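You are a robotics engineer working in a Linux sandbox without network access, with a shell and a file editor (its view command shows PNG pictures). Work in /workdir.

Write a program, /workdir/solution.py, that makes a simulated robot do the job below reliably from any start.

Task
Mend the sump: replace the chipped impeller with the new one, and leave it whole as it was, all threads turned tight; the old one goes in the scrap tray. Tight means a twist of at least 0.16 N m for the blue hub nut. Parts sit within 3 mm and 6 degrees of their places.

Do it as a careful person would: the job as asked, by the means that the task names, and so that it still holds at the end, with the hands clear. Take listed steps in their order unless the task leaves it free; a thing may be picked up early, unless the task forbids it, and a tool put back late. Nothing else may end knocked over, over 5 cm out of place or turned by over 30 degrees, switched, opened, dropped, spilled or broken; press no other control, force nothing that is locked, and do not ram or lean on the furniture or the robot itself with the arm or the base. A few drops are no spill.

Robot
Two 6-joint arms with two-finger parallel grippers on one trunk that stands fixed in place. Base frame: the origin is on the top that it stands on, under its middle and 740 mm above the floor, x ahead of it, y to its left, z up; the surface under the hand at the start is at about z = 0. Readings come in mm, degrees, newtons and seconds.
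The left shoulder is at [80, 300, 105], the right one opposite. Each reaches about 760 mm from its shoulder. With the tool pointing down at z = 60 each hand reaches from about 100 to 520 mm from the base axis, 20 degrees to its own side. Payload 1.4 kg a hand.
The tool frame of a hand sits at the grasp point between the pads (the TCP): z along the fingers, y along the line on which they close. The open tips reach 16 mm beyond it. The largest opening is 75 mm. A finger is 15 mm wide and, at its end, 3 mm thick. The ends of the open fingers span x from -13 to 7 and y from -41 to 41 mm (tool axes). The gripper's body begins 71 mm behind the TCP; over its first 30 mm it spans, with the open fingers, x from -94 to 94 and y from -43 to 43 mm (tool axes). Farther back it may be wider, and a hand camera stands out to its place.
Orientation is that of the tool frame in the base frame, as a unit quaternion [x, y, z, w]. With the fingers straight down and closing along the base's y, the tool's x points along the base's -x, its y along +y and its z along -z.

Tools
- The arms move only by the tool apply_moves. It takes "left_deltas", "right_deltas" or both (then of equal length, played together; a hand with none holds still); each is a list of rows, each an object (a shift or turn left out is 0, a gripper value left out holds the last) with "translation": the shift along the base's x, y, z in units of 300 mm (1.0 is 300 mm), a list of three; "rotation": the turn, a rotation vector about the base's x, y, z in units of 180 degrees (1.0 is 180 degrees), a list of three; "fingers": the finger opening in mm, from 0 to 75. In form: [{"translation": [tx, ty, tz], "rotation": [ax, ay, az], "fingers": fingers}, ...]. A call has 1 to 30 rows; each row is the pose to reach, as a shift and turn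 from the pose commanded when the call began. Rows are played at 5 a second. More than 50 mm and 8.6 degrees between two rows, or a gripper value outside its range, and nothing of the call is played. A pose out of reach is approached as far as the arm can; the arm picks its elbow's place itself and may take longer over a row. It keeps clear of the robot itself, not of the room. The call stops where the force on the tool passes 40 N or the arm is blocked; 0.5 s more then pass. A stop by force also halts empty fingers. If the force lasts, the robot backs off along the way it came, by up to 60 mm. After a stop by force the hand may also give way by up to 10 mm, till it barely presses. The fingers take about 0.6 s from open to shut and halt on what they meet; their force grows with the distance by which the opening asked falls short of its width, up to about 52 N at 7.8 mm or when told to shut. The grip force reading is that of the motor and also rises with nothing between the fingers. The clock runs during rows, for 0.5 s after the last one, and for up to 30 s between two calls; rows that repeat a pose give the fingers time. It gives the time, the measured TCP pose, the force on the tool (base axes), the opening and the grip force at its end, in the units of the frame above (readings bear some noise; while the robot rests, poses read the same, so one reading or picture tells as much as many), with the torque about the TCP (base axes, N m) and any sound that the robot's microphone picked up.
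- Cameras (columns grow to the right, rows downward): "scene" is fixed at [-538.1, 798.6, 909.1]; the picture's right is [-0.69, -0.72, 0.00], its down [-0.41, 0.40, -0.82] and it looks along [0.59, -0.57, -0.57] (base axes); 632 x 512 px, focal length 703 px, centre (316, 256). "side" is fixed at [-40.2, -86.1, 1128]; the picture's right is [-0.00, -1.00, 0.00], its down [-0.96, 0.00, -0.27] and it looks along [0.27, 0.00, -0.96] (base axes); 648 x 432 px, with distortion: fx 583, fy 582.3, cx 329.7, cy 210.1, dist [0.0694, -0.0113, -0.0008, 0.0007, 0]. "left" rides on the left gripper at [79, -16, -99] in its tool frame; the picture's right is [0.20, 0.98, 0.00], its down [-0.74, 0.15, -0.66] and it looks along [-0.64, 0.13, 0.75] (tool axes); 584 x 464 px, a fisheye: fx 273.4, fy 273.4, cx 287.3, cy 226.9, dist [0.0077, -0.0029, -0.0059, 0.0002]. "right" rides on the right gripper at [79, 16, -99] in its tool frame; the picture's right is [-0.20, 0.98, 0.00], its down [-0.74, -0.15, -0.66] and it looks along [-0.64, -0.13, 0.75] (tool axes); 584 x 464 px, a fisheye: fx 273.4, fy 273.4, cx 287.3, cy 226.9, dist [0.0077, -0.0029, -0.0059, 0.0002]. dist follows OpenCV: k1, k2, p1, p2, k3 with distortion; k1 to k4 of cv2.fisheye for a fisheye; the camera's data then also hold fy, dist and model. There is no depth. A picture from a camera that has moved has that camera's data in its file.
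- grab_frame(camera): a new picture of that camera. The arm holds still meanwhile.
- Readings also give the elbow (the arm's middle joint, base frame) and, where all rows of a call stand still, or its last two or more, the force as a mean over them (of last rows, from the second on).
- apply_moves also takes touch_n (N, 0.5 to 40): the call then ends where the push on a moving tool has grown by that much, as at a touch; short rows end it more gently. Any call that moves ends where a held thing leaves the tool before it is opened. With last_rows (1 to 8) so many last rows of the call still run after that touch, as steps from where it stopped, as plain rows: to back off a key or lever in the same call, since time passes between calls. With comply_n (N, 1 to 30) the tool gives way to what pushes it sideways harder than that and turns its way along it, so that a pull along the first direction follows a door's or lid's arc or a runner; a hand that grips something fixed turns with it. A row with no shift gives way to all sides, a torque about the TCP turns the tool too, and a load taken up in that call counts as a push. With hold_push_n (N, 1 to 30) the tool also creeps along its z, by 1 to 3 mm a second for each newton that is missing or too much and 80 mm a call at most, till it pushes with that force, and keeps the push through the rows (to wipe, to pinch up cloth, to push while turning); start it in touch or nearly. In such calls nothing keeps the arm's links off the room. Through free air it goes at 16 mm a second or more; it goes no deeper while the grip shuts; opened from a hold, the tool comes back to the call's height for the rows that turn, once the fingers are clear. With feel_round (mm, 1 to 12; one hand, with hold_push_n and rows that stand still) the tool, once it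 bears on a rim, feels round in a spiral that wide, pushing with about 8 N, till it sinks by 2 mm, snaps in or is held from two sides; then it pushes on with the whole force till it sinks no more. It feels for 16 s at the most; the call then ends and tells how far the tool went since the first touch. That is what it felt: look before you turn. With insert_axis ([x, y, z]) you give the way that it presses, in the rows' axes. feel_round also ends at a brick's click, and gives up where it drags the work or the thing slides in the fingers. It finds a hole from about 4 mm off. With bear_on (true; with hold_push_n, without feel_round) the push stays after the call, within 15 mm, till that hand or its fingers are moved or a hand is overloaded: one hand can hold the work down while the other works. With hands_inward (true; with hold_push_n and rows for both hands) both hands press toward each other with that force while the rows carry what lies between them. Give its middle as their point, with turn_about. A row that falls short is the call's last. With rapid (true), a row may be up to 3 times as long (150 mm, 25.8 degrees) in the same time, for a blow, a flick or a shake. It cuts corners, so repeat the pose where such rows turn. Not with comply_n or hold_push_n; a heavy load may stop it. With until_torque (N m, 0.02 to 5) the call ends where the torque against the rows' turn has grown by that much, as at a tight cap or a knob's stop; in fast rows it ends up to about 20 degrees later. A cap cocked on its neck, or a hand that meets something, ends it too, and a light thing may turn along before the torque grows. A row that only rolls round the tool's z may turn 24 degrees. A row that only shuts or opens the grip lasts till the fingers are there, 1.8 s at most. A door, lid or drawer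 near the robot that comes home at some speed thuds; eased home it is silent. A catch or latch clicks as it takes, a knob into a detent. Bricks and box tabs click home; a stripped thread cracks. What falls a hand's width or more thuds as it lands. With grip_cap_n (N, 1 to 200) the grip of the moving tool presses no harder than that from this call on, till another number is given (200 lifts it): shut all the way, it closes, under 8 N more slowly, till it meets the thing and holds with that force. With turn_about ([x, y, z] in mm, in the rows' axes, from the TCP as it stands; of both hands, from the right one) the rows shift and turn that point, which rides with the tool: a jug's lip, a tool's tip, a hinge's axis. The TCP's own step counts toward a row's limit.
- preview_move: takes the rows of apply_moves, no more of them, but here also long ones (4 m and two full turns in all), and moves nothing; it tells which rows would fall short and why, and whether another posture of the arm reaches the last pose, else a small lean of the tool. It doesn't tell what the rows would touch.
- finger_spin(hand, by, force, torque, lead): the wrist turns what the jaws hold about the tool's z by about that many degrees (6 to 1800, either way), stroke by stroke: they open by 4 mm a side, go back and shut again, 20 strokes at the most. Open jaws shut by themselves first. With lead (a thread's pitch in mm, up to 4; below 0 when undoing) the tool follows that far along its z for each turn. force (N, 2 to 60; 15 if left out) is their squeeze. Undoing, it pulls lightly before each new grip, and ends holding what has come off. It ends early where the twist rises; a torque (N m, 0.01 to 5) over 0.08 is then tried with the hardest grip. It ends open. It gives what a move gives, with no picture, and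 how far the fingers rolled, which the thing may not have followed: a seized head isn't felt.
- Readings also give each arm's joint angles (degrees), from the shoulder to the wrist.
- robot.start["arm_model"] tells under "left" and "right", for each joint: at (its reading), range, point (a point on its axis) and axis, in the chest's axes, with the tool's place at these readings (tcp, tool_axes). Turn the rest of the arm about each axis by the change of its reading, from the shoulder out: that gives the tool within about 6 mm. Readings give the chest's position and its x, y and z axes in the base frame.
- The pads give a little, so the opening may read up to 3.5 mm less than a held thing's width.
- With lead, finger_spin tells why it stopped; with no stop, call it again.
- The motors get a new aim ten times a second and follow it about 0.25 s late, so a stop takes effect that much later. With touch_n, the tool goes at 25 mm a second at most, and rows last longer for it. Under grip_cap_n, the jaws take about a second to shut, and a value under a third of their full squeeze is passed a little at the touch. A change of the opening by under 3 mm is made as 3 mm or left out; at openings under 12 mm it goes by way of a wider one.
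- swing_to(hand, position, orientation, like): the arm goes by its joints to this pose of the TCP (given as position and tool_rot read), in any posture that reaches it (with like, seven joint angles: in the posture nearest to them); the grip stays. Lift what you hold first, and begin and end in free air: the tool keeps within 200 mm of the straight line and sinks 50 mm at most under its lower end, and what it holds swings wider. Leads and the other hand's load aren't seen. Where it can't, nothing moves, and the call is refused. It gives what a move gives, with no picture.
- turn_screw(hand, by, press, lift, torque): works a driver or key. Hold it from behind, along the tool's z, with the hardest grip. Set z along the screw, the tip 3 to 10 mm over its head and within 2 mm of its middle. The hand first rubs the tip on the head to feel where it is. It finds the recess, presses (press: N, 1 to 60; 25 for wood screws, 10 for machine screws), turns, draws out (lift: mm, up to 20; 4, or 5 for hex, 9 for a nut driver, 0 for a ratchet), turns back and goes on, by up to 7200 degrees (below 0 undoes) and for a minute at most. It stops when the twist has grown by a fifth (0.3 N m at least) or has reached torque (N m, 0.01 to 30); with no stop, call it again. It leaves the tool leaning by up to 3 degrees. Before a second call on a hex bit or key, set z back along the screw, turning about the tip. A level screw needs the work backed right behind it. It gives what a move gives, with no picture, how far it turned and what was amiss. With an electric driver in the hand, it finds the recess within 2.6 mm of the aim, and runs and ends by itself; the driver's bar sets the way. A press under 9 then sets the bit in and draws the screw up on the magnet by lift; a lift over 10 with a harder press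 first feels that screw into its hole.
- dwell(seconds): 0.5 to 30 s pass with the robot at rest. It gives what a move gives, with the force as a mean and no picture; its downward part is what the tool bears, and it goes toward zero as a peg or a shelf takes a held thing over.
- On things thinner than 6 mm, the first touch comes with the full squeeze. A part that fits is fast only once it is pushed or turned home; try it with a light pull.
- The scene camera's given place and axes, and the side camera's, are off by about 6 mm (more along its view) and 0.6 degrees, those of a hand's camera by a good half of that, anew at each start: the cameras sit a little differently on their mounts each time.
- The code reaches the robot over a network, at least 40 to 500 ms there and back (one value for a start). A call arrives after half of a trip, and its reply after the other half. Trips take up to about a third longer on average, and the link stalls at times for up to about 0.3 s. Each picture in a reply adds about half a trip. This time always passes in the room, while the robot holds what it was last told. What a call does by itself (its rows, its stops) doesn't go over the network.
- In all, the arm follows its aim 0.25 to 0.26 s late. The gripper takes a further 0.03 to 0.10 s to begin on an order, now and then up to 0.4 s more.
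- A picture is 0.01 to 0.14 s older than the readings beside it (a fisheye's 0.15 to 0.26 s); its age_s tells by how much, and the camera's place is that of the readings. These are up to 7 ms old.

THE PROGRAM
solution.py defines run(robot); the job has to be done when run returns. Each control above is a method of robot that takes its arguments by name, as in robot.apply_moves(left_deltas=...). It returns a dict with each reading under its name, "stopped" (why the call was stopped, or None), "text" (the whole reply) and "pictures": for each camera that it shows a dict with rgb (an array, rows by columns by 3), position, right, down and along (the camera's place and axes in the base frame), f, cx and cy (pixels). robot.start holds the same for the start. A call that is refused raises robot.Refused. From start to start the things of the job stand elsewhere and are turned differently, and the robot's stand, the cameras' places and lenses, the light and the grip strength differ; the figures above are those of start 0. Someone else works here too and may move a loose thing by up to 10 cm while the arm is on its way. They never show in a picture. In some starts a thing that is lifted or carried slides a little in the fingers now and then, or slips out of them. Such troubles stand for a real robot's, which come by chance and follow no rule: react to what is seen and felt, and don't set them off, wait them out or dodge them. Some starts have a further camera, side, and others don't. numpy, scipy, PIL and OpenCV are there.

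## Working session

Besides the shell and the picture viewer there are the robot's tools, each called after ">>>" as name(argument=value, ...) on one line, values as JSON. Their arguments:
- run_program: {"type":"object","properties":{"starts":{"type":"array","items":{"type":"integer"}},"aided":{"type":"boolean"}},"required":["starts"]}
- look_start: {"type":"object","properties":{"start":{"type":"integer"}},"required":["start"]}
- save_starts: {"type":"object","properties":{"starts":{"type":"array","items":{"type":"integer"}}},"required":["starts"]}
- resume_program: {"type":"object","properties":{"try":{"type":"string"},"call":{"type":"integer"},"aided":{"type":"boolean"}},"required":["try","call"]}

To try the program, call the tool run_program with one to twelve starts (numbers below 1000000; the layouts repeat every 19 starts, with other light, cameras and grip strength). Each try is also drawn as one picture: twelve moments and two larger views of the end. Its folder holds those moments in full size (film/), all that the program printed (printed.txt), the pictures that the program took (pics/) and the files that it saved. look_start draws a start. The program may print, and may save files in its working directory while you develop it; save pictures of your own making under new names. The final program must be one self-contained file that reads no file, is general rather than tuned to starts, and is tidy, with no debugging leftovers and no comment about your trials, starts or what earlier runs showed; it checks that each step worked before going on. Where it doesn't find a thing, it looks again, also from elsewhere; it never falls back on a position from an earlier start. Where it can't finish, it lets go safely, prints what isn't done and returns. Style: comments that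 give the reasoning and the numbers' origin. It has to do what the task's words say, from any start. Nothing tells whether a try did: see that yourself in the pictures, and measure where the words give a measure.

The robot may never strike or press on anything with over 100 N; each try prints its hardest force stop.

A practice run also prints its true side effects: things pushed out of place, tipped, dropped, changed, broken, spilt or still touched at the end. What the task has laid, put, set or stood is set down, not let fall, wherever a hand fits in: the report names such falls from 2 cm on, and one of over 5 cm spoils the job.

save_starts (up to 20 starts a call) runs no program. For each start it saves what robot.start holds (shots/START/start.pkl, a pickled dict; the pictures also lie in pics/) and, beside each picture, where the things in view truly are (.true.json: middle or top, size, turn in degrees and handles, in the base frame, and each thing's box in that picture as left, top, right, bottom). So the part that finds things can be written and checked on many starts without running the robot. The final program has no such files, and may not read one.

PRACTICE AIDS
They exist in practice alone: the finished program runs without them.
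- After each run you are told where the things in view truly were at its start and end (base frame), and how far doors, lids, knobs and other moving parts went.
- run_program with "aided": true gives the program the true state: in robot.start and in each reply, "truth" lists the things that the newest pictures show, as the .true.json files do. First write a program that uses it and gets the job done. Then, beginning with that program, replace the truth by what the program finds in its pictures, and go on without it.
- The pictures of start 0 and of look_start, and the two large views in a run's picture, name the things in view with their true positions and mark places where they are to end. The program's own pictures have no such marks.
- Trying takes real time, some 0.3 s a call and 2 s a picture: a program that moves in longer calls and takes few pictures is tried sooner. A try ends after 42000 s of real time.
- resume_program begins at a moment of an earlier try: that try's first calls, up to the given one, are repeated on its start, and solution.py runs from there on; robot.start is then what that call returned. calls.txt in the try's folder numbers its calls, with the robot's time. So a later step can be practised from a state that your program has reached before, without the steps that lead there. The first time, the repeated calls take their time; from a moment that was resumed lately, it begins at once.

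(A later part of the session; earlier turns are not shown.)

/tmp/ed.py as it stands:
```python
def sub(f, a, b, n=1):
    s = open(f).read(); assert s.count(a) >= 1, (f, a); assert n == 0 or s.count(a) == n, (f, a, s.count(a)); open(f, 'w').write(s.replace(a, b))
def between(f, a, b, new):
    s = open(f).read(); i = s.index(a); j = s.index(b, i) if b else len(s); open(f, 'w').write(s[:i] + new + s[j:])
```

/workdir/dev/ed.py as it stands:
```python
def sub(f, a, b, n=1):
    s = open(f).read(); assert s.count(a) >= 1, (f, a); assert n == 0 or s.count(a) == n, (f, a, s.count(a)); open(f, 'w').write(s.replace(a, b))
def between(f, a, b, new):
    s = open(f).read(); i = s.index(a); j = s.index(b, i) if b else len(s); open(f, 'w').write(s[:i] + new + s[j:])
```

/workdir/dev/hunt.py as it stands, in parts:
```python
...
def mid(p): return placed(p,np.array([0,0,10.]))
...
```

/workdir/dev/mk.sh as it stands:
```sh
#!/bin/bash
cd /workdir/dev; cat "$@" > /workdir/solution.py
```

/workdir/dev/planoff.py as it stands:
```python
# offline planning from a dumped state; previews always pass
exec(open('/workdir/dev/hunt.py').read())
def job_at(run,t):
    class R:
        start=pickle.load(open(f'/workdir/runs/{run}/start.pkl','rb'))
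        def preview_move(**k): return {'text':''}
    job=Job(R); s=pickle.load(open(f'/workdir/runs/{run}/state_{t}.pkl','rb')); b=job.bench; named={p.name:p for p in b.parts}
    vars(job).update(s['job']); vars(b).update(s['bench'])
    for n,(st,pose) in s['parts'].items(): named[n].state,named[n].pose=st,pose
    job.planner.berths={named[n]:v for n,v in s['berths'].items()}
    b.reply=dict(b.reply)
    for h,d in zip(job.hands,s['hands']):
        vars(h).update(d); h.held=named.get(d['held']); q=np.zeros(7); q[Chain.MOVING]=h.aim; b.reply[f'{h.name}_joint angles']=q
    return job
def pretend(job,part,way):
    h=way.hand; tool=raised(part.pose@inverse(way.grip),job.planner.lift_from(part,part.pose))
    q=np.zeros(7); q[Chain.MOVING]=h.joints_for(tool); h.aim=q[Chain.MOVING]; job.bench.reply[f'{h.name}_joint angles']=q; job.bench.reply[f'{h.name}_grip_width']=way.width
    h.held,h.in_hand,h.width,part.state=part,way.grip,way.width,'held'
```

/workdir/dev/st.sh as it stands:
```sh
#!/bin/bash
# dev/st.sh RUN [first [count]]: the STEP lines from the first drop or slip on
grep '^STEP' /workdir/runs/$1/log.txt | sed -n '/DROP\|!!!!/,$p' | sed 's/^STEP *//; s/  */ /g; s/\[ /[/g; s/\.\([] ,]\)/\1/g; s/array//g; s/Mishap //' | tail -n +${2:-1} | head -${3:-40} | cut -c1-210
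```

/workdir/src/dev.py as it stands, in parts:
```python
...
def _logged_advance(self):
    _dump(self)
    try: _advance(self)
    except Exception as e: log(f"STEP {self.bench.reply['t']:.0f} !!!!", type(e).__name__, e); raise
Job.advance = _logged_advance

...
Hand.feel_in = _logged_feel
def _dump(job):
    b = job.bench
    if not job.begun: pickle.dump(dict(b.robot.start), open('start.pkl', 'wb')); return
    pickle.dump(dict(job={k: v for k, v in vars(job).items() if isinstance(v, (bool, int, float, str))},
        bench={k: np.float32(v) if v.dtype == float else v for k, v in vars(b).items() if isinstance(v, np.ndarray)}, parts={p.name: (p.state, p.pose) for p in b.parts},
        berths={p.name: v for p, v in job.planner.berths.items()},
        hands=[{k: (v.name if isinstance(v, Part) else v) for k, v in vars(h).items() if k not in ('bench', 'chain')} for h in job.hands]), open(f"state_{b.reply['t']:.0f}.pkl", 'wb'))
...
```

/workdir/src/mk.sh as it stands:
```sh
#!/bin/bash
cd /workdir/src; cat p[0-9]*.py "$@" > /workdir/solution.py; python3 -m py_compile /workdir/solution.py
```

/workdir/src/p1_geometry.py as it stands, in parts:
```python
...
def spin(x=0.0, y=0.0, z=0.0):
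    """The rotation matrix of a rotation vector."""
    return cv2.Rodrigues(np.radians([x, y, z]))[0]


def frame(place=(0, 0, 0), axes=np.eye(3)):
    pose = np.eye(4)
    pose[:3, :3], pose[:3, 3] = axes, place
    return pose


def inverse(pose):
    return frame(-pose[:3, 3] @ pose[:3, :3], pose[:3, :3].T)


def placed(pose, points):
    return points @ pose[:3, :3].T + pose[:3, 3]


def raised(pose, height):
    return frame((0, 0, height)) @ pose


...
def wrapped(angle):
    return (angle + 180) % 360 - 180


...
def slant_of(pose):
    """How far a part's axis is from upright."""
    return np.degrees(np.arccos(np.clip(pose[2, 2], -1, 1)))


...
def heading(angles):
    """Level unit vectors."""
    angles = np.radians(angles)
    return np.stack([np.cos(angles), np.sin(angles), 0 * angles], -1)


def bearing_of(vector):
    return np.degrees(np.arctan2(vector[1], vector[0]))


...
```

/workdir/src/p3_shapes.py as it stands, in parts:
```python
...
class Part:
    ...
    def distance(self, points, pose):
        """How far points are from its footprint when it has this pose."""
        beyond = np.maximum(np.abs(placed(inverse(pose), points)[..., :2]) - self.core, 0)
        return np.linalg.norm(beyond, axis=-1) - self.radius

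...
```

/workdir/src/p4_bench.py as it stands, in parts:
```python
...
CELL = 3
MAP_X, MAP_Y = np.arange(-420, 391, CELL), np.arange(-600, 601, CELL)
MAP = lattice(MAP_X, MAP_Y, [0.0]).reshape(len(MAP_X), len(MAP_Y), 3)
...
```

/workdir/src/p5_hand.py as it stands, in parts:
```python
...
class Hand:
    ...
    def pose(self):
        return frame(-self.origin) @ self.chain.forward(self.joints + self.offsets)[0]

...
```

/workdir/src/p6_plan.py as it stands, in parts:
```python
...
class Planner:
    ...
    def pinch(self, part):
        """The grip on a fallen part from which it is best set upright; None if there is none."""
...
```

```bash
cd /workdir/src; python3 - <<'EOF'
exec(open('/workdir/dev/ed.py').read())
sub('dev.py', "def _dump(job):\n    b = job.bench\n    if not job.begun: pickle", "def _dump(job, force=False):\n    b = job.bench\n    if not job.begun and not force: pickle")
sub('dev.py', "type(e).__name__, e); raise\nJob.advance", "type(e).__name__, e); _dump(self, True); raise\nJob.advance")
EOF
./mk.sh dev.py; cat p3_shapes.py; cat ../dev/hunt.py
```

```text
# ---------------------------------------------------------------------------------------------
# The things of the job and the hand, as measured in close pictures
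# ---------------------------------------------------------------------------------------------

def nut_shape(eye):
    return [(drum(17.1, 0, 16.1, BLUE, 48, eye), [rings((17, 0), (17, 17), (14, 20))])]


BLADE = [(24, 15.3), (61, 18.5), (142, 10.1)]  # along the spray arm, and its half width there
BLADE_Z = 1.7, 12.7
NOZZLES = np.array([[40.5, 5], [66.5, -6], [92.6, 5]])


def spray_arm_shape(eye):
    edges, solids = [], []
    for end in (-1, 1):
        for (x0, y0), (x1, y1) in zip(BLADE, BLADE[1:]):
            for side in (-1, 1):
                z = BLADE_Z[0] if side * eye[1] > y0 else BLADE_Z[1]
                edges.append(line((end * x0, side * y0, z), (end * x1, side * y1, z),
                                  (0, side, 0), SLATE, (x1 - x0) // 6))
            solids.append(np.array([[end * x, side * (y - chamfer), z]
                                    for x, y in ((x0 - 6, y0), (x1 + 8, y1)) for side in (-1, 1)
                                    for chamfer, z in ((2, 0), (0, 2), (0, 11.5), (2, 13.5))]))
        edges.append(line((end * 150, -5, BLADE_Z[1]), (end * 150, 5, BLADE_Z[1]),
                          (end, 0, 0), SLATE, 4))
        # The nozzles' bores show against any ground, but only from near and from above.
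        edges += [arc(1.15, 16.3, DARK, 8, nozzle) for nozzle in end * NOZZLES
                  if eye[2] < 200 and np.hypot(*(eye[:2] - nozzle)) < 0.6 * eye[2]]
    far = bearing_of(eye) + 180  # the far wall of the hub's hole lies in shade
    hole = arc(11.7, 18.8, DARK, 10, first=far - 70, last=far + 70)
    return [(hole, [rings((21, 0), (21, 19))]), (np.vstack(edges), solids)]


def screen_shape(eye):
    return [(arc(11.6, 21.5, DARK, 16), [rings((19, 3), (19, 22))]),
            (arc(82, 2.8, WHITE, 90), [rings((82, 0), (82, 2.8))])]


def screen_spin(view, pose, mask):
    """By how much the screen has spun from a pose in the camera's frame, up to 15 degrees.

    Its rings have 60, 60, 72, 72 ... 132 holes, which line up every 30 degrees like a vernier.
    """
    holes = np.vstack([heading(np.linspace(0, 360, 60 + ring // 2 * 12, endpoint=False))
                       * (31.1 + 3.64 * ring) + (0, 0, 2.8) for ring in range(13)])
    turns = np.arange(-15, 15, 0.25)
    pixels = view.pixels(np.array([placed(turned(pose, turn), holes) for turn in turns]))
    in_sight = (sample(mask, pixels) == 0).all(0)
    return turns[sample(view.image, pixels)[:, in_sight].sum((1, 2)).argmin()]


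def impeller_shape(tone):
    def shape(eye):  # its hub, its disc, and its vanes, which are too thin to show
        return [(arc(7.9, 20, BRIGHT, 16), [rings((7.8, 2), (7.8, 21))]),
                (drum(24.2, 0, 0.8, tone, 48, eye), [rings((24, 0), (24, 2.5))]),
                (NO_EDGES, [rings((23, 2), (23, 9))])]
    return shape


def tray_shape(eye):
    edges = []
    for out, reach, half in ((1, 0, 0), 60, 38), ((0, 1, 0), 50, 48):
        for out in np.array(out), -np.array(out):
            # Of a wall that is seen from outside the foot shows, of the others the top.
            middle = (reach - 1.5) * out if eye @ out > reach else reach * out + (0, 0, 23.5)
            along = half * np.cross(out, (0, 0, 1))
            edges.append(line(middle - along, middle + along, out, RED, 16))
    return [(np.vstack(edges), [lattice([-60, 60], [-50, 50], [0, 25])])]


class Part:
    """A loose part. Its frame lies in the middle of its underside."""

    def __init__(self, name, shape, colour, seat, hub, grip_height, radius, core=(0, 0)):
        self.name, self.shape, self.colour, self.seat = name, shape, colour, seat
        self.hub = hub  # its width between the pads
        self.grip_height = grip_height  # of the pads' middle over its underside
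        # Its footprint is all within the radius of a core with these half sides.
        self.radius, self.core = radius, np.array(core)
        self.round, self.reach = not any(core), radius + max(core)
        self.wide = self.reach > 50  # only then do its slant and turn show well
        self.solids = [solid for _, solids in shape(np.array([0, 1, 300])) for solid in solids]
        self.hulls = [ConvexHull(solid) for solid in self.solids]
        self.corners = np.vstack(self.solids)
        self.spine = lattice(np.linspace(-core[0], core[0], 1 + core[0] // 6), [0], [0])
        rim = rings((radius, 0), (radius * 2 / 3, 0), (radius / 3, 0))
        self.underside = np.vstack([point + rim[::1 if self.round else 6] for point in self.spine])
        self.pose = seat  # where it was last seen
        self.state = 'seated'  # or 'held', 'loose', 'fallen' (any way up), 'scrapped', 'lost'
        self.hunt = None  # the search that found it where it fell

    @property
    def at_rest(self):
        return self.state in ('seated', 'loose', 'fallen')

    @property
    def aboard(self):
        """Whether it lies on or in the sump, in its seat or not."""
        return self.at_rest and on_sump(self.pose)

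    def distance(self, points, pose):
        """How far points are from its footprint when it has this pose."""
        beyond = np.maximum(np.abs(placed(inverse(pose), points)[..., :2]) - self.core, 0)
        return np.linalg.norm(beyond, axis=-1) - self.radius

    def touches(self, points):
        """Whether any of these points, in its own frame, is within 2 mm of it."""
        return any((points @ hull.equations[:, :3].T + hull.equations[:, 3]).max(1).min() < 2
                   for hull in self.hulls)

    def grip(self, tilt):
        """Its pose in the frame of a tool that holds it by the hub, with this tilt."""
        return frame(PADS) @ inverse(pointing((0, 0, self.grip_height), 0, tilt))


RIM_RADIUS, RIM_TOP = 88.6, 77  # the tub's black rim
POST_RADIUS, POST_TOP = 11, 115  # the post that carries the screen and the spray arm
STUD_RADIUS, STUD_TOP = 6, 127  # the nut's stud on top of it
SHAFT, SHAFT_TOP = (0, -46), 59  # the impeller's shaft


def on_sump(pose):
    return pose[2, 3] > 30 and np.hypot(*pose[:2, 3]) < RIM_RADIUS


def post_solids(foot):
    return [rings((POST_RADIUS, min(foot, POST_TOP)), (POST_RADIUS, POST_TOP)),
            rings((STUD_RADIUS, POST_TOP), (STUD_RADIUS, STUD_TOP))]


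TUB = rings((90, 76), (89, 58), (75, 20))


def sump_layers(eye, closed):
    """The bolted-down sump: its post, the rim with the screen in it or not, the blue plate."""
    rim = [tube(85.8, 74, 5.7, 1, 90, eye),
           arc(82, 74.8, BRIGHT, 90) if closed else tube(85.8, 74, 5.7, -1, 90, eye)]
    plate = []
    for out, along in zip(heading(np.arange(0, 360, 90)), heading(np.arange(90, 450, 90))):
        middle = 100 * out + (0, 0, 0.7 if eye @ out > 100 else 3.5)
        plate.append(line(middle - 96 * along, middle + 96 * along, out, BLUE, 30))
        plate.append(drum(4.3, 3.5, 7.2, BRIGHT, 8, eye, 87.4 * (out + along)[:2]))
    return [(NO_EDGES, post_solids(72 if closed else 45)),
            (np.vstack(rim), [TUB]), (np.vstack(plate), [])]


PADS = np.array([0, 0, 9.0])  # the middle of the stretch of the pads that meets a hub


def finger_edges(opening):
    """Straight stretches of the fingers' outline: back, outer side (two) and tip."""
    stretches = [((-45.3, 2.0, -30), (-9.8, -0.2, 9), (0, -1, 0), 14),
                 ((6.4, 7.6, -12), (6.4, 3.5, 11), (0, 1, 0), 8),
                 ((6.3, 24.2, -52), (6.7, 13.1, -26), (0, 1, 0), 8),
                 ((6.3, 0.7, 14.6), (7.0, 2.3, 13.9), (1, 0, 1), 2)]
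    pad = np.array([0, opening / 2, 0])
    return np.vstack([line((start + pad) * side, (end + pad) * side, outward * side, DARK, count)
                      for side in np.array([[1, 1, 1], [1, -1, 1]])
                      for start, end, outward, count in stretches])


def hand_solids(opening):
    """The fingers, each in three pieces, and the part of the gripper's body that is in sight."""
    slices = [(14.5, -8, 3), (-12, -29, 8), (-26, -42, 13), (-52, -62, 25), (-71, -62, 25)]
    solids = [np.array([[x, side * (opening / 2 + y), z] for z, back, thick in pair
                        for x, y in ((back, 0), (back, 3), (6.5, thick), (6.5, 0))])
              for side in (-1, 1) for pair in zip(slices, slices[1:])]
    return solids + [lattice([-94, -40, 12], np.linspace(-50, 50, 5), [-62, -140])]


def hand_points(opening):
    """Points all over the fingers, the face of the gripper's body, the camera and the wrist."""
    share = np.linspace(0, 1, 5)[:, None, None]
    fingers = [(share * piece[:4] + (1 - share) * piece[4:]).reshape(-1, 3)
               for piece in hand_solids(opening)[:-1]]
    middles = [(points + np.roll(points, 1, 0)) / 2 for points in fingers]
    across = np.linspace(-43, 43, 7)
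    body = [lattice([-94, -78], across, [-52]), lattice(np.linspace(-94, 92, 12), across, [-71]),
            lattice([-94, 0, 100], [-48, 0, 48], [-105]),
            lattice([-90, 0], [-45, 45], [-150, -200, -250])]
    return np.vstack(fingers + middles + body)


def camera_mount(name):
    """Where a hand's camera is meant to sit, in the tool's frame (from the robot's data)."""
    side = 1 if name == 'left' else -1
    u, _, v = np.linalg.svd([[0.203 * side, -0.7385, -0.643],
                             [0.979, 0.1535 * side, 0.133 * side],
                             [0, -0.6567, 0.754]])
    return frame((79.1, -16.2 * side, -99), u @ v)


exec(open('/workdir/dev/drops.py').read())
class FR: start={}
B=Bench(FR); PARTS={p.name:p for p in B.parts}
def views_of(files):
    vs=[load_view(f) for f in files]
    for v in vs: v.compare_with(v.wood)
    for n,(st,pose) in vs[0].e['parts'].items(): PARTS[n].state,PARTS[n].pose=st,pose
    sts=glob.glob(os.path.dirname(files[0])+'/state_*.pkl')
    B.far_edge=pickle.load(open(sts[0],'rb'))['bench']['far_edge'] if sts else np.full(len(MAP_Y),1e3)
    return vs
def mid(p): return placed(p,np.array([0,0,10.]))
def rounds(pattern):
    out=[]
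    for f in sorted(glob.glob(f'/workdir/runs/{pattern}/log.txt')):
        for l in open(f):
            m=re.match(r'STEP +ROUND (.*) looks (\d+) (\d+) truth \[\(array\(\[(.*?)\]\), (.*?), (.*?)\)',l)
            if m: out.append(dict(name=m[1],files=[f'{f[:-8]}/look_{k:03d}.pkl' for k in range(int(m[2]),int(m[3])+1)],id=f'{f[14:-8]}:{m[2]}',centre=np.array(m[4].split(','),float),yaw=float(m[5]),tilt=float(m[6])))
    return out
```

>>> run_program(starts=[606,607])

```text
start 606: the program ran to its end; ended at 61 s after 54 calls; force stops 0; side effects: none; picture: runs/045_start606/film.png
truly, at the start (base frame, mm): new impeller middle [97.0, 154.0, 11.0], turned 62.0 degrees; filter screen middle [233.0, 10.0, 83.0], turned -90.0 degrees; spare spray arm middle [233.0, 10.0, 104.0], turned -90.0 degrees; blue hub nut middle [233.0, 10.0, 125.0], turned -90.0 degrees; scrap tray top [285.0, -296.0, 4.0], turned 57.0 degrees; sump leaflet middle [490.0, -344.0, 133.0], turned -91.0 degrees; scrap tray middle [285.0, -296.0, 13.0], turned -123.0 degrees; white key cap middle [298.0, 400.0, 14.0], turned -95.0 degrees; purple key cap middle [298.0, 460.0, 14.0], turned -85.0 degrees; thumb nut middle [368.0, 490.0, 8.0], turned -90.0 degrees; panel fascia middle [183.0, 425.0, 21.0], turned -92.0 degrees; red key cap middle [298.0, 520.0, 14.0], turned -100.0 degrees; thumb nut middle [368.0, 560.0, 8.0], turned -90.0 degrees; green key cap middle [298.0, 580.0, 14.0], turned -80.0 degrees
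truly, at the end (base frame, mm): new impeller middle [97.0, 154.0, 11.0], turned 62.0 degrees; filter screen middle [233.0, 10.0, 83.0], turned -90.0 degrees; spare spray arm middle [233.0, 10.0, 104.0], turned -90.0 degrees; blue hub nut middle [233.0, 10.0, 125.0], turned -90.0 degrees; scrap tray top [285.0, -296.0, 4.0], turned 57.0 degrees; white key cap middle [298.0, 400.0, 14.0], turned -95.0 degrees; scrap tray middle [285.0, -296.0, 13.0], turned -123.0 degrees; panel fascia middle [183.0, 425.0, 21.0], turned -92.0 degrees; purple key cap middle [298.0, 460.0, 14.0], turned -85.0 degrees; sump leaflet middle [490.0, -344.0, 133.0], turned -91.0 degrees; red key cap middle [298.0, 520.0, 14.0], turned -100.0 degrees; thumb nut middle [368.0, 490.0, 8.0], turned -90.0 degrees; green key cap middle [298.0, 580.0, 14.0], turned -80.0 degrees; thumb nut middle [368.0, 560.0, 8.0], turned -90.0 degrees; grey bonnet middle [123.0, -650.0, 30.0], turned -90.0 degrees; steel plunger middle [33.0, -668.0, 25.0], turned -90.0 degrees
Giving up: there is no room on the table for the parts.
Not in its place, or not fast: chipped impeller, new impeller, filter screen, spray arm, hub nut

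start 607: the program ran to its end; ended at 1078 s after 614 calls; force stops 0; side effects: none; picture: runs/045_start607/film.png
truly, at the start (base frame, mm): new impeller middle [287.0, 244.0, 11.0], turned -105.0 degrees; filter screen middle [283.0, 110.0, 83.0], turned -90.0 degrees; spare spray arm middle [283.0, 110.0, 104.0], turned -90.0 degrees; blue hub nut middle [283.0, 110.0, 125.0], turned -90.0 degrees; scrap tray top [300.0, -169.0, 4.0], turned 83.0 degrees; scrap tray middle [300.0, -169.0, 13.0], turned -97.0 degrees; sump leaflet middle [549.0, -135.0, 133.0], turned -88.0 degrees; white key cap middle [348.0, 500.0, 14.0], turned -95.0 degrees; purple key cap middle [348.0, 560.0, 14.0], turned -85.0 degrees; panel fascia middle [233.0, 525.0, 21.0], turned -92.0 degrees; thumb nut middle [418.0, 590.0, 8.0], turned -90.0 degrees; red key cap middle [348.0, 620.0, 14.0], turned -100.0 degrees; grey bonnet middle [173.0, -550.0, 30.0], turned -90.0 degrees; thumb nut middle [418.0, 660.0, 8.0], turned -90.0 degrees; green key cap middle [348.0, 680.0, 14.0], turned -80.0 degrees
truly, at the end (base frame, mm): new impeller middle [283.0, 64.0, 58.0], turned -75.0 degrees; filter screen middle [284.0, 110.0, 83.0], turned -90.0 degrees; spare spray arm middle [283.0, 110.0, 104.0], turned -90.0 degrees; blue hub nut middle [283.0, 110.0, 125.0], turned 22.0 degrees; chipped impeller middle [301.0, -171.0, 15.0], turned -22.0 degrees; scrap tray top [300.0, -169.0, 4.0], turned 83.0 degrees; panel fascia middle [233.0, 525.0, 21.0], turned -92.0 degrees; white key cap middle [348.0, 500.0, 14.0], turned -95.0 degrees; scrap tray middle [300.0, -169.0, 13.0], turned -97.0 degrees; grey bonnet middle [173.0, -550.0, 30.0], turned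 -90.0 degrees; purple key cap middle [348.0, 560.0, 14.0], turned -85.0 degrees; steel plunger middle [83.0, -568.0, 25.0], turned -90.0 degrees; thumb nut middle [418.0, 590.0, 8.0], turned -90.0 degrees; grey bonnet middle [173.0, -635.0, 30.0], turned -90.0 degrees; plunger block middle [83.0, -590.0, 8.0], turned -90.0 degrees; steel plunger middle [83.0, -612.0, 25.0], turned -90.0 degrees
The sump is mended.
```

```bash
cd /workdir; ls runs/045_start606 | head -30; grep -v "^[0-9]" runs/045_start606/log.txt | cut -c1-260 | tail -40
cat > /tmp/m606.py <<'EOF'
exec(open('/workdir/dev/planoff.py').read())
import glob
t=re.findall(r'state_(\d+)',glob.glob('/workdir/runs/045_start606/state_*')[0])[0]
job=job_at('045_start606',t); b=job.bench
img=np.dstack([np.uint8(b.bare)*200]*3)
for j,e in enumerate(b.far_edge):
    i=int((e-MAP_X[0])/CELL)
    if i<len(MAP_X): img[i,j]=(0,0,255)
for p in b.parts:
    print(p.name,p.state,p.pose[:3,3].round())
    if p.at_rest: img[np.abs(p.distance(MAP,p.pose))<2]=(0,255,0)
print(job.planner.berths)
cv2.imwrite('/tmp/map606.png',cv2.resize(img[::-1,::-1],None,fx=3,fy=3,interpolation=0))
EOF
python3 /tmp/m606.py
```

```text
calls.txt
film
film.png
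log.txt
look_001.pkl
look_002.pkl
look_003.pkl
look_004.pkl
look_005.pkl
look_006.pkl
look_007.pkl
look_008.pkl
look_009.pkl
look_010.pkl
moves.pkl
pics
printed.txt
solution.py
start.pkl
state_46.pkl
  refused right (array([-405., -180.,   16.]), 'yaw 150 tilt 3') no route
  refused right (array([-375., -165.,   16.]), 'yaw 150 tilt 3') no route
  refused right (array([-405., -150.,   16.]), 'yaw 165 tilt 3') no route
  refused right (array([-405., -120.,   16.]), 'yaw 120 tilt 3') no route
  refused right (array([-375., -105.,   16.]), 'yaw 180 tilt 3') no route
  refused right (array([-345., -150.,   16.]), 'yaw 150 tilt 3') no route
  refused right (array([-375., -135.,   16.]), 'yaw 165 tilt 3') no route
  refused right (array([-420., -135.,   16.]), 'yaw 135 tilt 3') no route
  refused right (array([-390., -105.,   16.]), 'yaw 105 tilt 3') no route
  refused right (array([-420., -120.,   16.]), 'yaw 150 tilt 3') no route
  refused right (array([-390., -180.,   16.]), 'yaw 150 tilt 3') no route
  refused right (array([-375., -105.,   16.]), 'yaw 90 tilt 3') no route
  refused right (array([-420., -165.,   16.]), 'yaw 165 tilt 3') no route
  refused right (array([-405., -120.,   16.]), 'yaw 165 tilt 3') no route
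  refused right (array([-420., -165.,   16.]), 'yaw 135 tilt 3') no route
  refused right (array([-420., -120.,   16.]), 'yaw 135 tilt 3') no route
  refused right (array([-405., -105.,   16.]), 'yaw 120 tilt 3') no route
  refused right (array([-390.,  -90.,   16.]), 'yaw 165 tilt 3') no route
  refused right (array([-405., -165.,   16.]), 'yaw 135 tilt 3') no route
  refused right (array([-420., -150.,   16.]), 'yaw 165 tilt 3') no route
  refused right (array([-390., -150.,   16.]), 'yaw 165 tilt 3') no route
  refused right (array([-360., -165.,   16.]), 'yaw 150 tilt 3') no route
  refused right (array([-360., -135.,   16.]), 'yaw 165 tilt 3') no route
  refused right (array([-390., -165.,   16.]), 'yaw 135 tilt 3') no route
  refused right (array([-390.,  -90.,   16.]), 'yaw 105 tilt 3') no route
  refused right (array([-390., -120.,   16.]), 'yaw 180 tilt 3') no route
  refused right (array([-375., -165.,   16.]), 'yaw 135 tilt 3') no route
  refused right (array([-345., -165.,   16.]), 'yaw 135 tilt 3') no route
  refused right (array([-360., -165.,   16.]), 'yaw 135 tilt 3') no route
  refused right (array([-420., -105.,   16.]), 'yaw 135 tilt 3') no route
  refused right (array([-375., -180.,   16.]), 'yaw 150 tilt 3') no route
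  refused right (array([-405., -165.,   16.]), 'yaw 165 tilt 3') no route
  refused right (array([-405.,  -90.,   16.]), 'yaw 120 tilt 3') no route
  refused right (array([-345., -150.,   16.]), 'yaw 120 tilt 3') no route
  refused right (array([-405., -150.,   16.]), 'yaw 120 tilt 3') no route
  refused right (array([-345., -135.,   16.]), 'yaw 165 tilt 3') no route
  PLAN hub nut None
STEP 46 !!!! GiveUp there is no room on the table for the parts
STEP 46 c22 stand_down
real 70.34759020805359 cpu 14.519872881
hub nut seated [  0.   0. 115.]
spray arm seated [ 0.  0. 94.]
filter screen seated [ 0.  0. 72.]
chipped impeller seated [  0. -46.  47.]
new impeller loose [-135.  144.   -3.]
scrap tray loose [  55. -309.   -4.]
{<__main__.Part object at 0x7f0440badf50>: array([[  0.5 ,   0.87,   0.  , 120.  ],
       [ -0.87,   0.5 ,   0.  , 225.  ],
       [  0.  ,   0.  ,   1.  ,   0.  ],
       [  0.  ,   0.  ,   0.  ,   1.  ]]), <__main__.Part object at 0x7f0440ba1ae0>: array([[  -1.,    0.,    0.,  -30.],
       [  -0.,   -1.,    0., -150.],
       [   0.,    0.,    1.,    0.],
       [   0.,    0.,    0.,    1.]])}
```

View /tmp/map606.png

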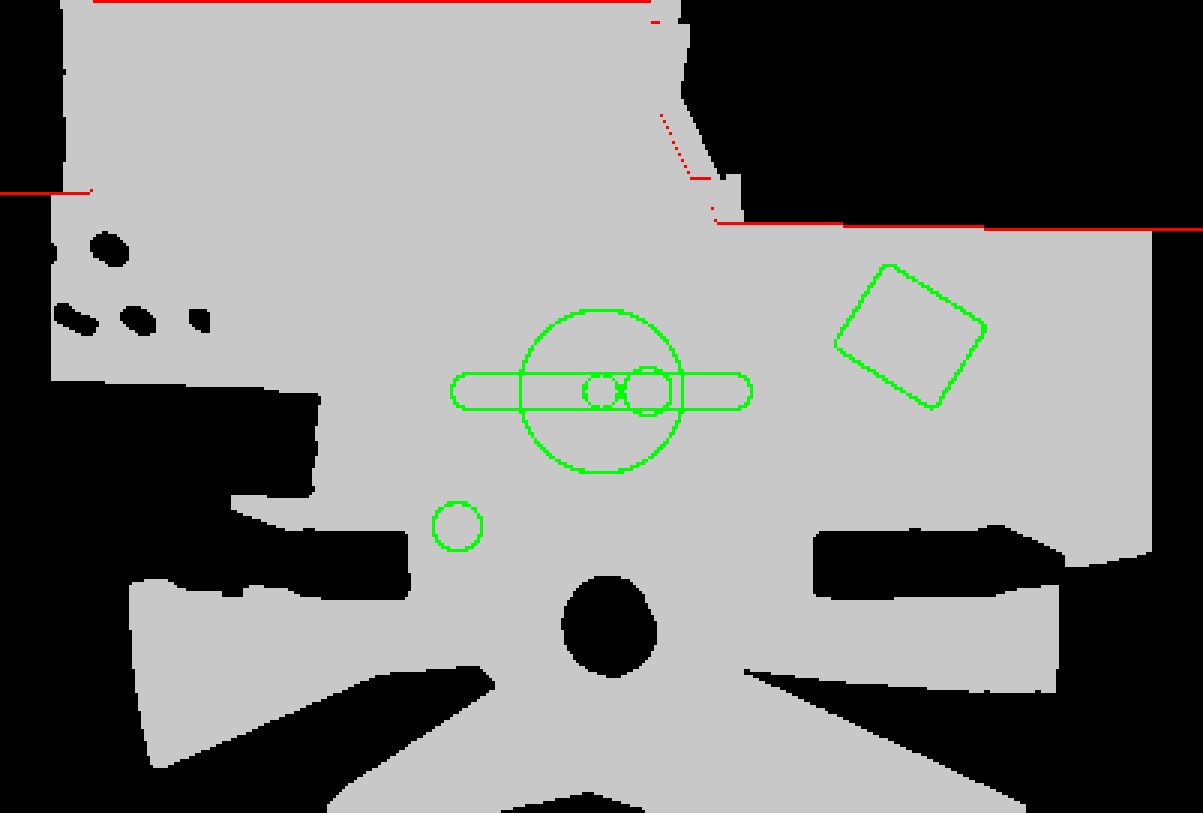

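```bash
cd /workdir; dev/st.sh 045_start607 | cut -c1-150 | head -30; ls runs/045_start607/state_*; ls runs/044_start607/pics | tail -12; grep -h "ROUND" runs/04[23]_*/log.txt runs/03[89]_*/log.txt | grep impeller | cut -c1-170 | head -60
```

```text
runs/045_start607/state_1074.pkl
runs/045_start607/state_362.pkl
runs/045_start607/state_404.pkl
runs/045_start607/state_450.pkl
runs/045_start607/state_47.pkl
runs/045_start607/state_507.pkl
runs/045_start607/state_643.pkl
runs/045_start607/state_695.pkl
runs/045_start607/state_744.pkl
312_left.json
312_left.png
316_left.json
316_left.png
320_left.json
320_left.png
325_left.json
325_left.png
329_left.json
329_left.png
333_left.json
333_left.png
STEP   ROUND chipped impeller looks 28 30 truth [(array([   1., -125.,   13.]), 127.0, 140)]
STEP   ROUND chipped impeller looks 31 33 truth [(array([   1., -125.,   13.]), 127.0, 140)]
STEP   ROUND chipped impeller looks 37 39 truth [(array([160.,  80.,  13.]), 171.0, 138)]
STEP   ROUND chipped impeller looks 40 42 truth [(array([160.,  80.,  13.]), 171.0, 138)]
STEP   ROUND chipped impeller looks 28 30 truth [(array([   1., -115.,   13.]), 111.0, 140)]
STEP   ROUND chipped impeller looks 31 33 truth [(array([   1., -115.,   13.]), 111.0, 140)]
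STEP   ROUND chipped impeller looks 44 46 truth [(array([   1., -115.,   13.]), 111.0, 140)]
STEP   ROUND chipped impeller looks 28 30 truth [(array([ 15., -83.,  88.]), -94.0, 0)]
STEP   ROUND chipped impeller looks 31 33 truth [(array([ 15., -83.,  88.]), -94.0, 0)]
STEP   ROUND chipped impeller looks 37 39 truth [(array([167.,  44.,  11.]), -135.0, 0)]
STEP   ROUND chipped impeller looks 40 42 truth [(array([167.,  44.,  11.]), -135.0, 0)]
STEP   ROUND chipped impeller looks 46 48 truth [(array([ 98., 223.,  11.]), -61.0, 0)]
STEP   ROUND chipped impeller looks 49 51 truth [(array([ 98., 223.,  11.]), -61.0, 0)]
STEP   ROUND new impeller looks 59 61 truth [(array([-19., 120.,  21.]), 88.0, 27)]
STEP   ROUND new impeller looks 62 64 truth [(array([-19., 120.,  21.]), 88.0, 27)]
STEP   ROUND new impeller looks 68 70 truth [(array([197.,  74.,  11.]), 133.0, 0)]
STEP   ROUND new impeller looks 71 73 truth [(array([197.,  74.,  11.]), 133.0, 0)]
STEP   ROUND new impeller looks 46 48 truth [(array([ 45., -30.,  56.]), 179.0, 180)]
STEP   ROUND new impeller looks 49 51 truth [(array([ 45., -30.,  56.]), 179.0, 180)]
STEP   ROUND new impeller looks 55 57 truth [(array([164.,  83.,  13.]), 118.0, 138)]
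STEP   ROUND new impeller looks 58 60 truth [(array([164.,  83.,  13.]), 118.0, 138)]
STEP   ROUND new impeller looks 62 64 truth [(array([164.,  83.,  13.]), 118.0, 138)]
STEP   ROUND new impeller looks 65 67 truth [(array([164.,  83.,  13.]), 118.0, 138)]
STEP   ROUND new impeller looks 69 71 truth [(array([164.,  83.,  13.]), 118.0, 138)]
STEP   ROUND new impeller looks 72 74 truth [(array([164.,  83.,  13.]), 118.0, 138)]
STEP   ROUND new impeller looks 46 48 truth [(array([-156.,   61.,   11.]), -58.0, 0)]
STEP   ROUND new impeller looks 49 51 truth [(array([-156.,   61.,   11.]), -58.0, 0)]
STEP   ROUND chipped impeller looks 32 34 truth [(array([  15., -121.,   13.]), 129.0, 140)]
STEP   ROUND chipped impeller looks 35 37 truth [(array([  15., -121.,   13.]), 129.0, 140)]
STEP   ROUND chipped impeller looks 43 45 truth [(array([  22., -121.,   13.]), 145.0, 143)]
STEP   ROUND chipped impeller looks 46 48 truth [(array([  22., -121.,   13.]), 145.0, 143)]
STEP   ROUND chipped impeller looks 52 54 truth [(array([  -9., -182.,   11.]), -6.0, 0)]
STEP   ROUND chipped impeller looks 55 57 truth [(array([  -9., -182.,   11.]), -6.0, 0)]
STEP   ROUND new impeller looks 33 35 truth [(array([-153.,   78.,   26.]), -43.0, 0)]
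STEP   ROUND new impeller looks 36 38 truth [(array([-153.,   78.,   26.]), -43.0, 0)]
STEP   ROUND new impeller looks 42 44 truth [(array([-30., 164.,  11.]), -6.0, 0)]
STEP   ROUND new impeller looks 45 47 truth [(array([-30., 164.,  11.]), -6.0, 0)]
STEP   ROUND chipped impeller looks 28 30 truth [(array([ 49., -11.,  56.]), 141.0, 0)]
STEP   ROUND chipped impeller looks 31 33 truth [(array([ 49., -11.,  56.]), 141.0, 0)]
STEP   ROUND chipped impeller looks 37 39 truth [(array([168.,  73.,  11.]), -120.0, 0)]
STEP   ROUND chipped impeller looks 40 42 truth [(array([168.,  73.,  11.]), -120.0, 0)]
STEP   ROUND new impeller looks 52 54 truth [(array([-37., -32.,  56.]), -15.0, 0)]
STEP   ROUND new impeller looks 55 57 truth [(array([-37., -32.,  56.]), -15.0, 0)]
STEP   ROUND new impeller looks 61 63 truth [(array([165.,  76.,  11.]), -4.0, 0)]
STEP   ROUND new impeller looks 64 66 truth [(array([165.,  76.,  11.]), -4.0, 0)]
STEP   ROUND chipped impeller looks 28 30 truth [(array([  24., -207.,   15.]), -90.0, 0)]
STEP   ROUND chipped impeller looks 28 30 truth [(array([  6., -84.,  88.]), -95.0, 0)]
STEP   ROUND chipped impeller looks 31 33 truth [(array([  6., -84.,  88.]), -95.0, 0)]
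STEP   ROUND chipped impeller looks 37 39 truth [(array([166.,  61.,  11.]), -123.0, 0)]
STEP   ROUND chipped impeller looks 40 42 truth [(array([166.,  61.,  11.]), -123.0, 0)]
STEP   ROUND new impeller looks 50 52 truth [(array([  4., 103.,  16.]), 74.0, 12)]
STEP   ROUND new impeller looks 53 55 truth [(array([  4., 103.,  16.]), 74.0, 12)]
STEP   ROUND new impeller looks 57 59 truth [(array([  4., 103.,  16.]), 74.0, 12)]
STEP   ROUND new impeller looks 60 62 truth [(array([  4., 103.,  16.]), 74.0, 12)]
STEP   ROUND new impeller looks 64 66 truth [(array([  4., 103.,  16.]), 74.0, 12)]
STEP   ROUND new impeller looks 67 69 truth [(array([  4., 103.,  16.]), 74.0, 12)]
STEP   ROUND new impeller looks 71 73 truth [(array([  4., 103.,  16.]), 74.0, 12)]
STEP   ROUND new impeller looks 74 76 truth [(array([  4., 103.,  16.]), 74.0, 12)]
STEP   ROUND new impeller looks 78 80 truth [(array([  4., 103.,  16.]), 74.0, 12)]
STEP   ROUND new impeller looks 81 83 truth [(array([  4., 103.,  16.]), 74.0, 12)]
```

```bash
cd /workdir; cat src/d_rec.py; cat dev/drops.py | head -40
```

```text
# ---- dev: the whole job, but the fingers open once or twice in mid-carry (aided, for the truth in the log) ----
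def _truth(bench, part):
    return [(np.round(t['centre'] - bench.S), t['yaw'], t['tilt']) for t in bench.reply.get('truth') or [] if 'centre' in t and t['name'].endswith(part.name)]
_travel = Hand.travel; _plan = {}
def _dropping(self, goal, fingers=None):
    b, part = self.bench, self.held
    if not _plan:
        rng = _plan['rng'] = np.random.default_rng(int(abs(np.sum(b.robot.start['left_position'])) * 1000) + SEED)
        _plan['left'] = {p.name: int(rng.random() < CHANCE[p.name]) for p in b.parts[:5]}
        _plan['skip'] = {p.name: int(rng.integers(0, 2)) * (p is not b.old and p is not b.new) for p in b.parts[:5]}
        b.S = np.array([t for t in b.robot.start['truth'] if 'screen' in t['name']][0]['centre']) * (1, 1, 0)
    if part and _plan['left'][part.name]:
        route = self.route(self.pose, goal, part, self.in_hand)
        if route and len(route) > 4:
            _plan['skip'][part.name] -= 1
            if _plan['skip'][part.name] < 0:
                _plan['left'][part.name] -= 1; rng = _plan['rng']
                n = int(rng.integers(1, len(route))); self.lag = np.zeros(6)
                pose = route[n - 1] @ self.in_hand; self.follow(route[:n]); last = self.aim_at(route[n])
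                if rng.random() < TUMBLE and (tipped := self.joints_for(raised(route[n], 20) @ frame(axes=spin(x=rng.choice([-1, 1]) * rng.uniform(35, 50))))) is not None and part is not b.screen:
                    self.follow([self.leaning(raised(route[n], 20))]); self.play([tipped]); last = tipped
                self.held = None; self.play([last], fingers=self.width + 8)
                part.pose, part.state = upright(pose[:3, 3], yaw_of(pose)), 'lost'; self.set_fingers(self.width + GAP)
                log('STEP DROP', part.name, 'from', pose[:3, 3].round())
                raise Mishap(f'dev dropped the {part.name}')
    return _travel(self, goal, fingers)
Hand.travel = _dropping
_round = Job.look_round
def _logged_round(self, place):
    first = _n[0] + 1; views = _round(self, place)
    lost = [p for p in self.bench.parts if p.state == 'lost']
    log('STEP   ROUND', lost[0].name, 'looks', first, _n[0], 'truth', _truth(self.bench, lost[0])); return views
Job.look_round = _logged_round
def _said(cls, name, say):
    f = getattr(cls, name)
    def g(self, *a):
        n = len(_fits); r = f(self, *a); del _fits[n:]; log('STEP  ', name, say(self, r)); return r
    setattr(cls, name, g)
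def _pose(p): return f'{placed(p, np.array([0, 0, 10.])).round()} sl {slant_of(p):.0f}'
_said(Hunt, 'guesses', lambda h, r: [f'{l.merit:.0f} {l.share:.2f} {_pose(l.pose)}' for l in r[:3]])
_said(Hunt, 'confirm', lambda h, r: (r, _pose(h.part.pose)))
_said(Hunt, 'update', lambda h, r: (r, _pose(h.part.pose), _truth(h.bench, h.part)))
_said(Planner, 'pinch', lambda p, w: w and f'{w.hand.name} w {w.width} phi {180 - slant_of(w.grip):.0f}')
_said(Planner, 'drop_off', lambda p, g: _pose(g))
_traced('retrieve'); _traced('clear_round')
SEED, TUMBLE = 0, 0.6
CHANCE = {'hub nut': 0.8, 'spray arm': 0.8, 'filter screen': 0.4, 'chipped impeller': 0.5, 'new impeller': 0.7}
exec(open('/workdir/src/off.py').read())
import re
def drops(pattern):
    out=[]
    for f in sorted(glob.glob(f'/workdir/runs/{pattern}/log.txt')):
        for l in open(f):
            m=re.match(r'STEP DROP (.*) from \[(.*?)\] looks (\d+) (\d+)',l)
            if m:
                fs=[f'{f[:-8]}/look_{k:03d}.pkl' for k in range(int(m[3]),int(m[4])+1)]
                es=[pickle.load(open(x,'rb')) for x in fs]
                tr=[t for e in es for t in e['truth'] or [] if 'centre' in t and t['name'].endswith(m[1])]
                st=pickle.load(open(f[:-8]+'/start.pkl','rb')); S=np.array([t for t in st['truth'] if 'screen' in t['name']][0]['centre'])*(1,1,0)
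                out.append(dict(name=m[1],start=np.array(m[2].split(),float),files=fs,id=f'{f[14:-8]}:{m[3]}',centre=tr[-1]['centre']-S if tr else None,yaw=tr and tr[-1]['yaw'],tilt=tr and tr[-1]['tilt']))
    return out
def crop(v,c,half=45,size=240,img=None):
    p=v.pixels(placed(inverse(v.eye),np.array(c,float))); r=half*273/np.linalg.norm(v.eye[:3,3]-c); s=size/2/r
    M=np.array([[s,0,size/2-s*p[0]],[0,s,size/2-s*p[1]]])
    return cv2.warpAffine(np.uint8(np.clip(v.image,0,255))[...,::-1] if img is None else img,M,(size,size),flags=cv2.INTER_CUBIC),M
```

```bash
cd /workdir; cd src; ./mk.sh; cd ..; cat > dev/tubcover.py <<'EOF'
# how many lies of an impeller in the tub can be pinched?
exec(open('/workdir/dev/planoff.py').read())
import sys,time
job=job_at('045_start607',450); b=job.bench; part=b.old
rng=np.random.default_rng(1); res=[]
def lies_in_tub(n):
    while n:
        sl=rng.choice([0,138,138,180]); xy=rng.uniform(-65,65,2)
        pose=frame((*xy,0),spin(*(heading(rng.uniform(0,360))*sl)))@frame((0,0,-8))
        pose=raised(pose,45-placed(pose,part.corners)[:,2].min()); c=placed(pose,part.corners)
        hull=np.vstack([c,placed(pose,part.underside)])
        if np.hypot(*c[:,:2].T).max()>81 or np.hypot(*hull[:,:2].T).min()<11 or np.hypot(hull[:,0],hull[:,1]-46).min()<21 or np.hypot(hull[:,0],hull[:,1]+46).min()<4: continue
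        n-=1; yield sl,pose
if __name__=='__main__':
  for sl,pose in lies_in_tub(int(sys.argv[1])):
    part.pose,part.state=pose,'fallen'; t=time.time(); w=job.planner.pinch(part)
    m=mid(pose); ax=pose[:3,2]
    print(sl,m.round(),'r %.0f'%np.hypot(*m[:2]),'axis rel %.0f'%wrapped(bearing_of(ax)-bearing_of(m)),w and (w.hand.name,w.width,round(180-slant_of(w.grip)),'lean',round(180-slant_of(pose@inverse(w.grip)))),'%.1fs'%(time.time()-t)); res.append((sl,w is not None))
  for s in (0,138,180): print(s,np.mean([ok for sl,ok in res if sl==s]))
EOF
cat src/off.py | head -20; python3 dev/tubcover.py 40
```

```text
# offline helpers
import os; os.environ['OMP_NUM_THREADS']='1'; os.environ['OPENBLAS_NUM_THREADS']='1'
import glob,pickle,sys,time
for _f in sorted(glob.glob('/workdir/src/p[0-9]*.py')): exec(compile(open(_f).read(),_f,'exec'))
np.set_printoptions(suppress=True,linewidth=200,precision=2)
def draw(m,img=None,sc=1,window=2):
    v=m.view
    if img is None: img=cv2.resize(np.uint8(np.clip(v.image,0,255))[...,::-1],None,fx=sc,fy=sc,interpolation=cv2.INTER_CUBIC)
    P,uv,n,t=m.outline()
    if not len(P): return img
    o,c=v.edge_offsets(uv,n,t,window)
    for p,a,b in zip(uv,o,c):
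        cv2.circle(img,tuple(np.int32(((p+.5)*sc-.5)*16)),16,(0,255,0) if b>.035 and abs(a)<1 else (0,0,255),-1,cv2.LINE_AA,4)
    return img
def mont(ims,cols,f='/tmp/m.png'):
    ims=list(ims)
    while len(ims)%cols: ims.append(ims[0]*0)
    cv2.imwrite(f,np.vstack([np.hstack(ims[i:i+cols]) for i in range(0,len(ims),cols)]))
def find_mount(view,name,w):
    eye=camera_mount(name); e=finger_edges(w)
138 [-40. -31.  60.] r 50 axis rel -38 None 2.2s
180 [ 39. -40.  56.] r 56 axis rel 165 ('left', 46.5, 162, 'lean', 18) 2.5s
138 [ 45. -29.  60.] r 53 axis rel 20 ('left', 46.5, 150, 'lean', 12) 2.2s
138 [47. 17. 60.] r 49 axis rel -178 ('left', 46.5, 108, 'lean', 31) 2.2s
138 [-33. -33.  60.] r 46 axis rel 71 None 2.1s
0 [-39. -28.  55.] r 48 axis rel 144 ('left', 14.8, 6, 'lean', 6) 2.1s
180 [  3. -46.  56.] r 46 axis rel -17 ('left', 46.5, 168, 'lean', 12) 2.5s
180 [ 30. -41.  56.] r 51 axis rel -76 ('left', 46.5, 162, 'lean', 18) 2.5s
0 [40. 17. 55.] r 43 axis rel -23 ('left', 14.8, 0, 'lean', 0) 2.2s
138 [46. 31. 60.] r 56 axis rel 93 None 2.2s
138 [ 29. -30.  60.] r 42 axis rel 4 ('right', 46.5, 108, 'lean', 31) 2.3s
138 [37. 22. 60.] r 43 axis rel -176 None 2.2s
180 [-53.  13.  56.] r 54 axis rel 17 ('left', 46.5, 174, 'lean', 6) 2.6s
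0 [-48. -15.  55.] r 50 axis rel 163 ('left', 14.8, 0, 'lean', 0) 2.2s
180 [-53.  17.  56.] r 56 axis rel 150 ('left', 46.5, 180, 'lean', 0) 2.5s
0 [-30. -28.  55.] r 41 axis rel 137 ('left', 14.8, 0, 'lean', 0) 2.2s
138 [-41.  16.  60.] r 44 axis rel -178 ('left', 46.5, 144, 'lean', 9) 2.3s
180 [54.  2. 56.] r 54 axis rel 17 ('left', 46.5, 150, 'lean', 30) 2.7s
138 [-41.  -1.  60.] r 41 axis rel -136 ('right', 46.5, 156, 'lean', 20) 2.5s
138 [-39. -18.  60.] r 43 axis rel -99 ('right', 46.5, 174, 'lean', 37) 2.5s
0 [ 43. -19.  55.] r 47 axis rel 23 ('left', 14.8, 0, 'lean', 0) 2.3s
138 [-53.  -2.  60.] r 53 axis rel -42 None 2.3s
138 [42. -4. 60.] r 42 axis rel 14 ('left', 46.5, 144, 'lean', 7) 2.5s
138 [  6. -44.  60.] r 45 axis rel 92 None 2.3s
138 [-50. -15.  60.] r 53 axis rel 123 None 2.2s
138 [-37. -44.  60.] r 58 axis rel 9 ('left', 46.5, 138, 'lean', 10) 2.3s
180 [-45.  33.  56.] r 56 axis rel -121 None 2.7s
138 [-43.  30.  60.] r 52 axis rel -93 None 2.3s
138 [ 39. -29.  60.] r 48 axis rel 172 ('left', 46.5, 108, 'lean', 30) 2.3s
138 [-52. -15.  60.] r 54 axis rel -122 None 2.3s
180 [ 51. -10.  56.] r 52 axis rel 17 ('left', 46.5, 150, 'lean', 30) 2.6s
0 [-44. -25.  55.] r 50 axis rel 151 ('left', 14.8, 0, 'lean', 0) 2.2s
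138 [-26. -32.  60.] r 41 axis rel -52 ('right', 46.5, 132, 'lean', 6) 2.4s
0 [-18. -54.  55.] r 57 axis rel 109 ('right', 14.8, 12, 'lean', 12) 2.3s
180 [ 28. -23.  56.] r 37 axis rel -161 ('left', 46.5, 156, 'lean', 24) 2.6s
138 [-47.  -9.  60.] r 48 axis rel -88 None 2.3s
138 [ 23. -21.  60.] r 32 axis rel 171 ('left', 46.5, 108, 'lean', 31) 2.3s
0 [-48. -23.  55.] r 53 axis rel 155 ('left', 14.8, 0, 'lean', 0) 2.2s
180 [-37. -42.  56.] r 56 axis rel 67 ('left', 46.5, 168, 'lean', 12) 2.6s
0 [  2. -48.  55.] r 48 axis rel 87 ('left', 14.8, 0, 'lean', 0) 2.3s
0 1.0
138 0.5238095238095238
180 0.9
```

```bash
cd /workdir; python3 - <<'EOF'
import cv2,numpy as np,glob
fs=sorted(glob.glob('/workdir/runs/044_start607/pics/*.png'))
print(fs[-16:])
EOF
tail -70 runs/044_start607/calls.txt | tr '\n' ';' | cut -c1-2200
```

```text
['/workdir/runs/044_start607/pics/219_left.png', '/workdir/runs/044_start607/pics/230_left.png', '/workdir/runs/044_start607/pics/233_left.png', '/workdir/runs/044_start607/pics/242_left.png', '/workdir/runs/044_start607/pics/247_right.png', '/workdir/runs/044_start607/pics/256_left.png', '/workdir/runs/044_start607/pics/267_left.png', '/workdir/runs/044_start607/pics/270_left.png', '/workdir/runs/044_start607/pics/279_left.png', '/workdir/runs/044_start607/pics/289_right.png', '/workdir/runs/044_start607/pics/312_left.png', '/workdir/runs/044_start607/pics/316_left.png', '/workdir/runs/044_start607/pics/320_left.png', '/workdir/runs/044_start607/pics/325_left.png', '/workdir/runs/044_start607/pics/329_left.png', '/workdir/runs/044_start607/pics/333_left.png']
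224 429.9 s apply_moves;225 431.9 s apply_moves;226 432.8 s apply_moves;227 433.9 s dwell;228 434.1 s grab_frame;229 438.5 s apply_moves;230 439.6 s dwell;231 439.8 s grab_frame;232 441.3 s apply_moves;233 442.2 s apply_moves;234 443.5 s apply_moves;235 444.3 s apply_moves;236 445.6 s apply_moves;237 447.2 s apply_moves;238 448.4 s dwell;239 448.5 s grab_frame;240 455.5 s apply_moves;241 456.9 s apply_moves;242 458.4 s apply_moves;243 459.8 s apply_moves;244 460.3 s preview_move;245 460.7 s preview_move;246 460.9 s preview_move;247 467.8 s apply_moves;248 469.0 s dwell;249 469.1 s grab_frame;250 469.4 s preview_move;251 471.1 s apply_moves;252 472.0 s apply_moves;253 472.8 s apply_moves;254 473.9 s apply_moves;255 475.3 s apply_moves;256 476.8 s apply_moves;257 477.8 s apply_moves;258 478.9 s apply_moves;259 480.0 s apply_moves;260 481.1 s apply_moves;261 482.8 s apply_moves;262 484.0 s apply_moves;263 484.2 s preview_move;264 485.4 s apply_moves;265 492.3 s apply_moves;266 493.1 s apply_moves;267 493.4 s preview_move;268 498.4 s apply_moves;269 499.6 s dwell;270 499.8 s grab_frame;271 500.1 s preview_move;272 503.2 s apply_moves;273 504.4 s dwell;274 504.5 s grab_frame;275 504.9 s preview_move;276 508.2 s apply_moves;277 509.3 s dwell;278 509.4 s grab_frame;279 519.1 s preview_move;280 524.3 s apply_moves;281 525.5 s dwell;282 525.6 s grab_frame;283 526.0 s preview_move;284 529.1 s apply_moves;285 530.3 s dwell;286 530.4 s grab_frame;287 530.8 s preview_move;288 534.1 s apply_moves;289 535.3 s dwell;290 535.4 s grab_frame;291 544.4 s apply_moves;292 546.4 s apply_moves;293 547.5 s apply_moves;
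```

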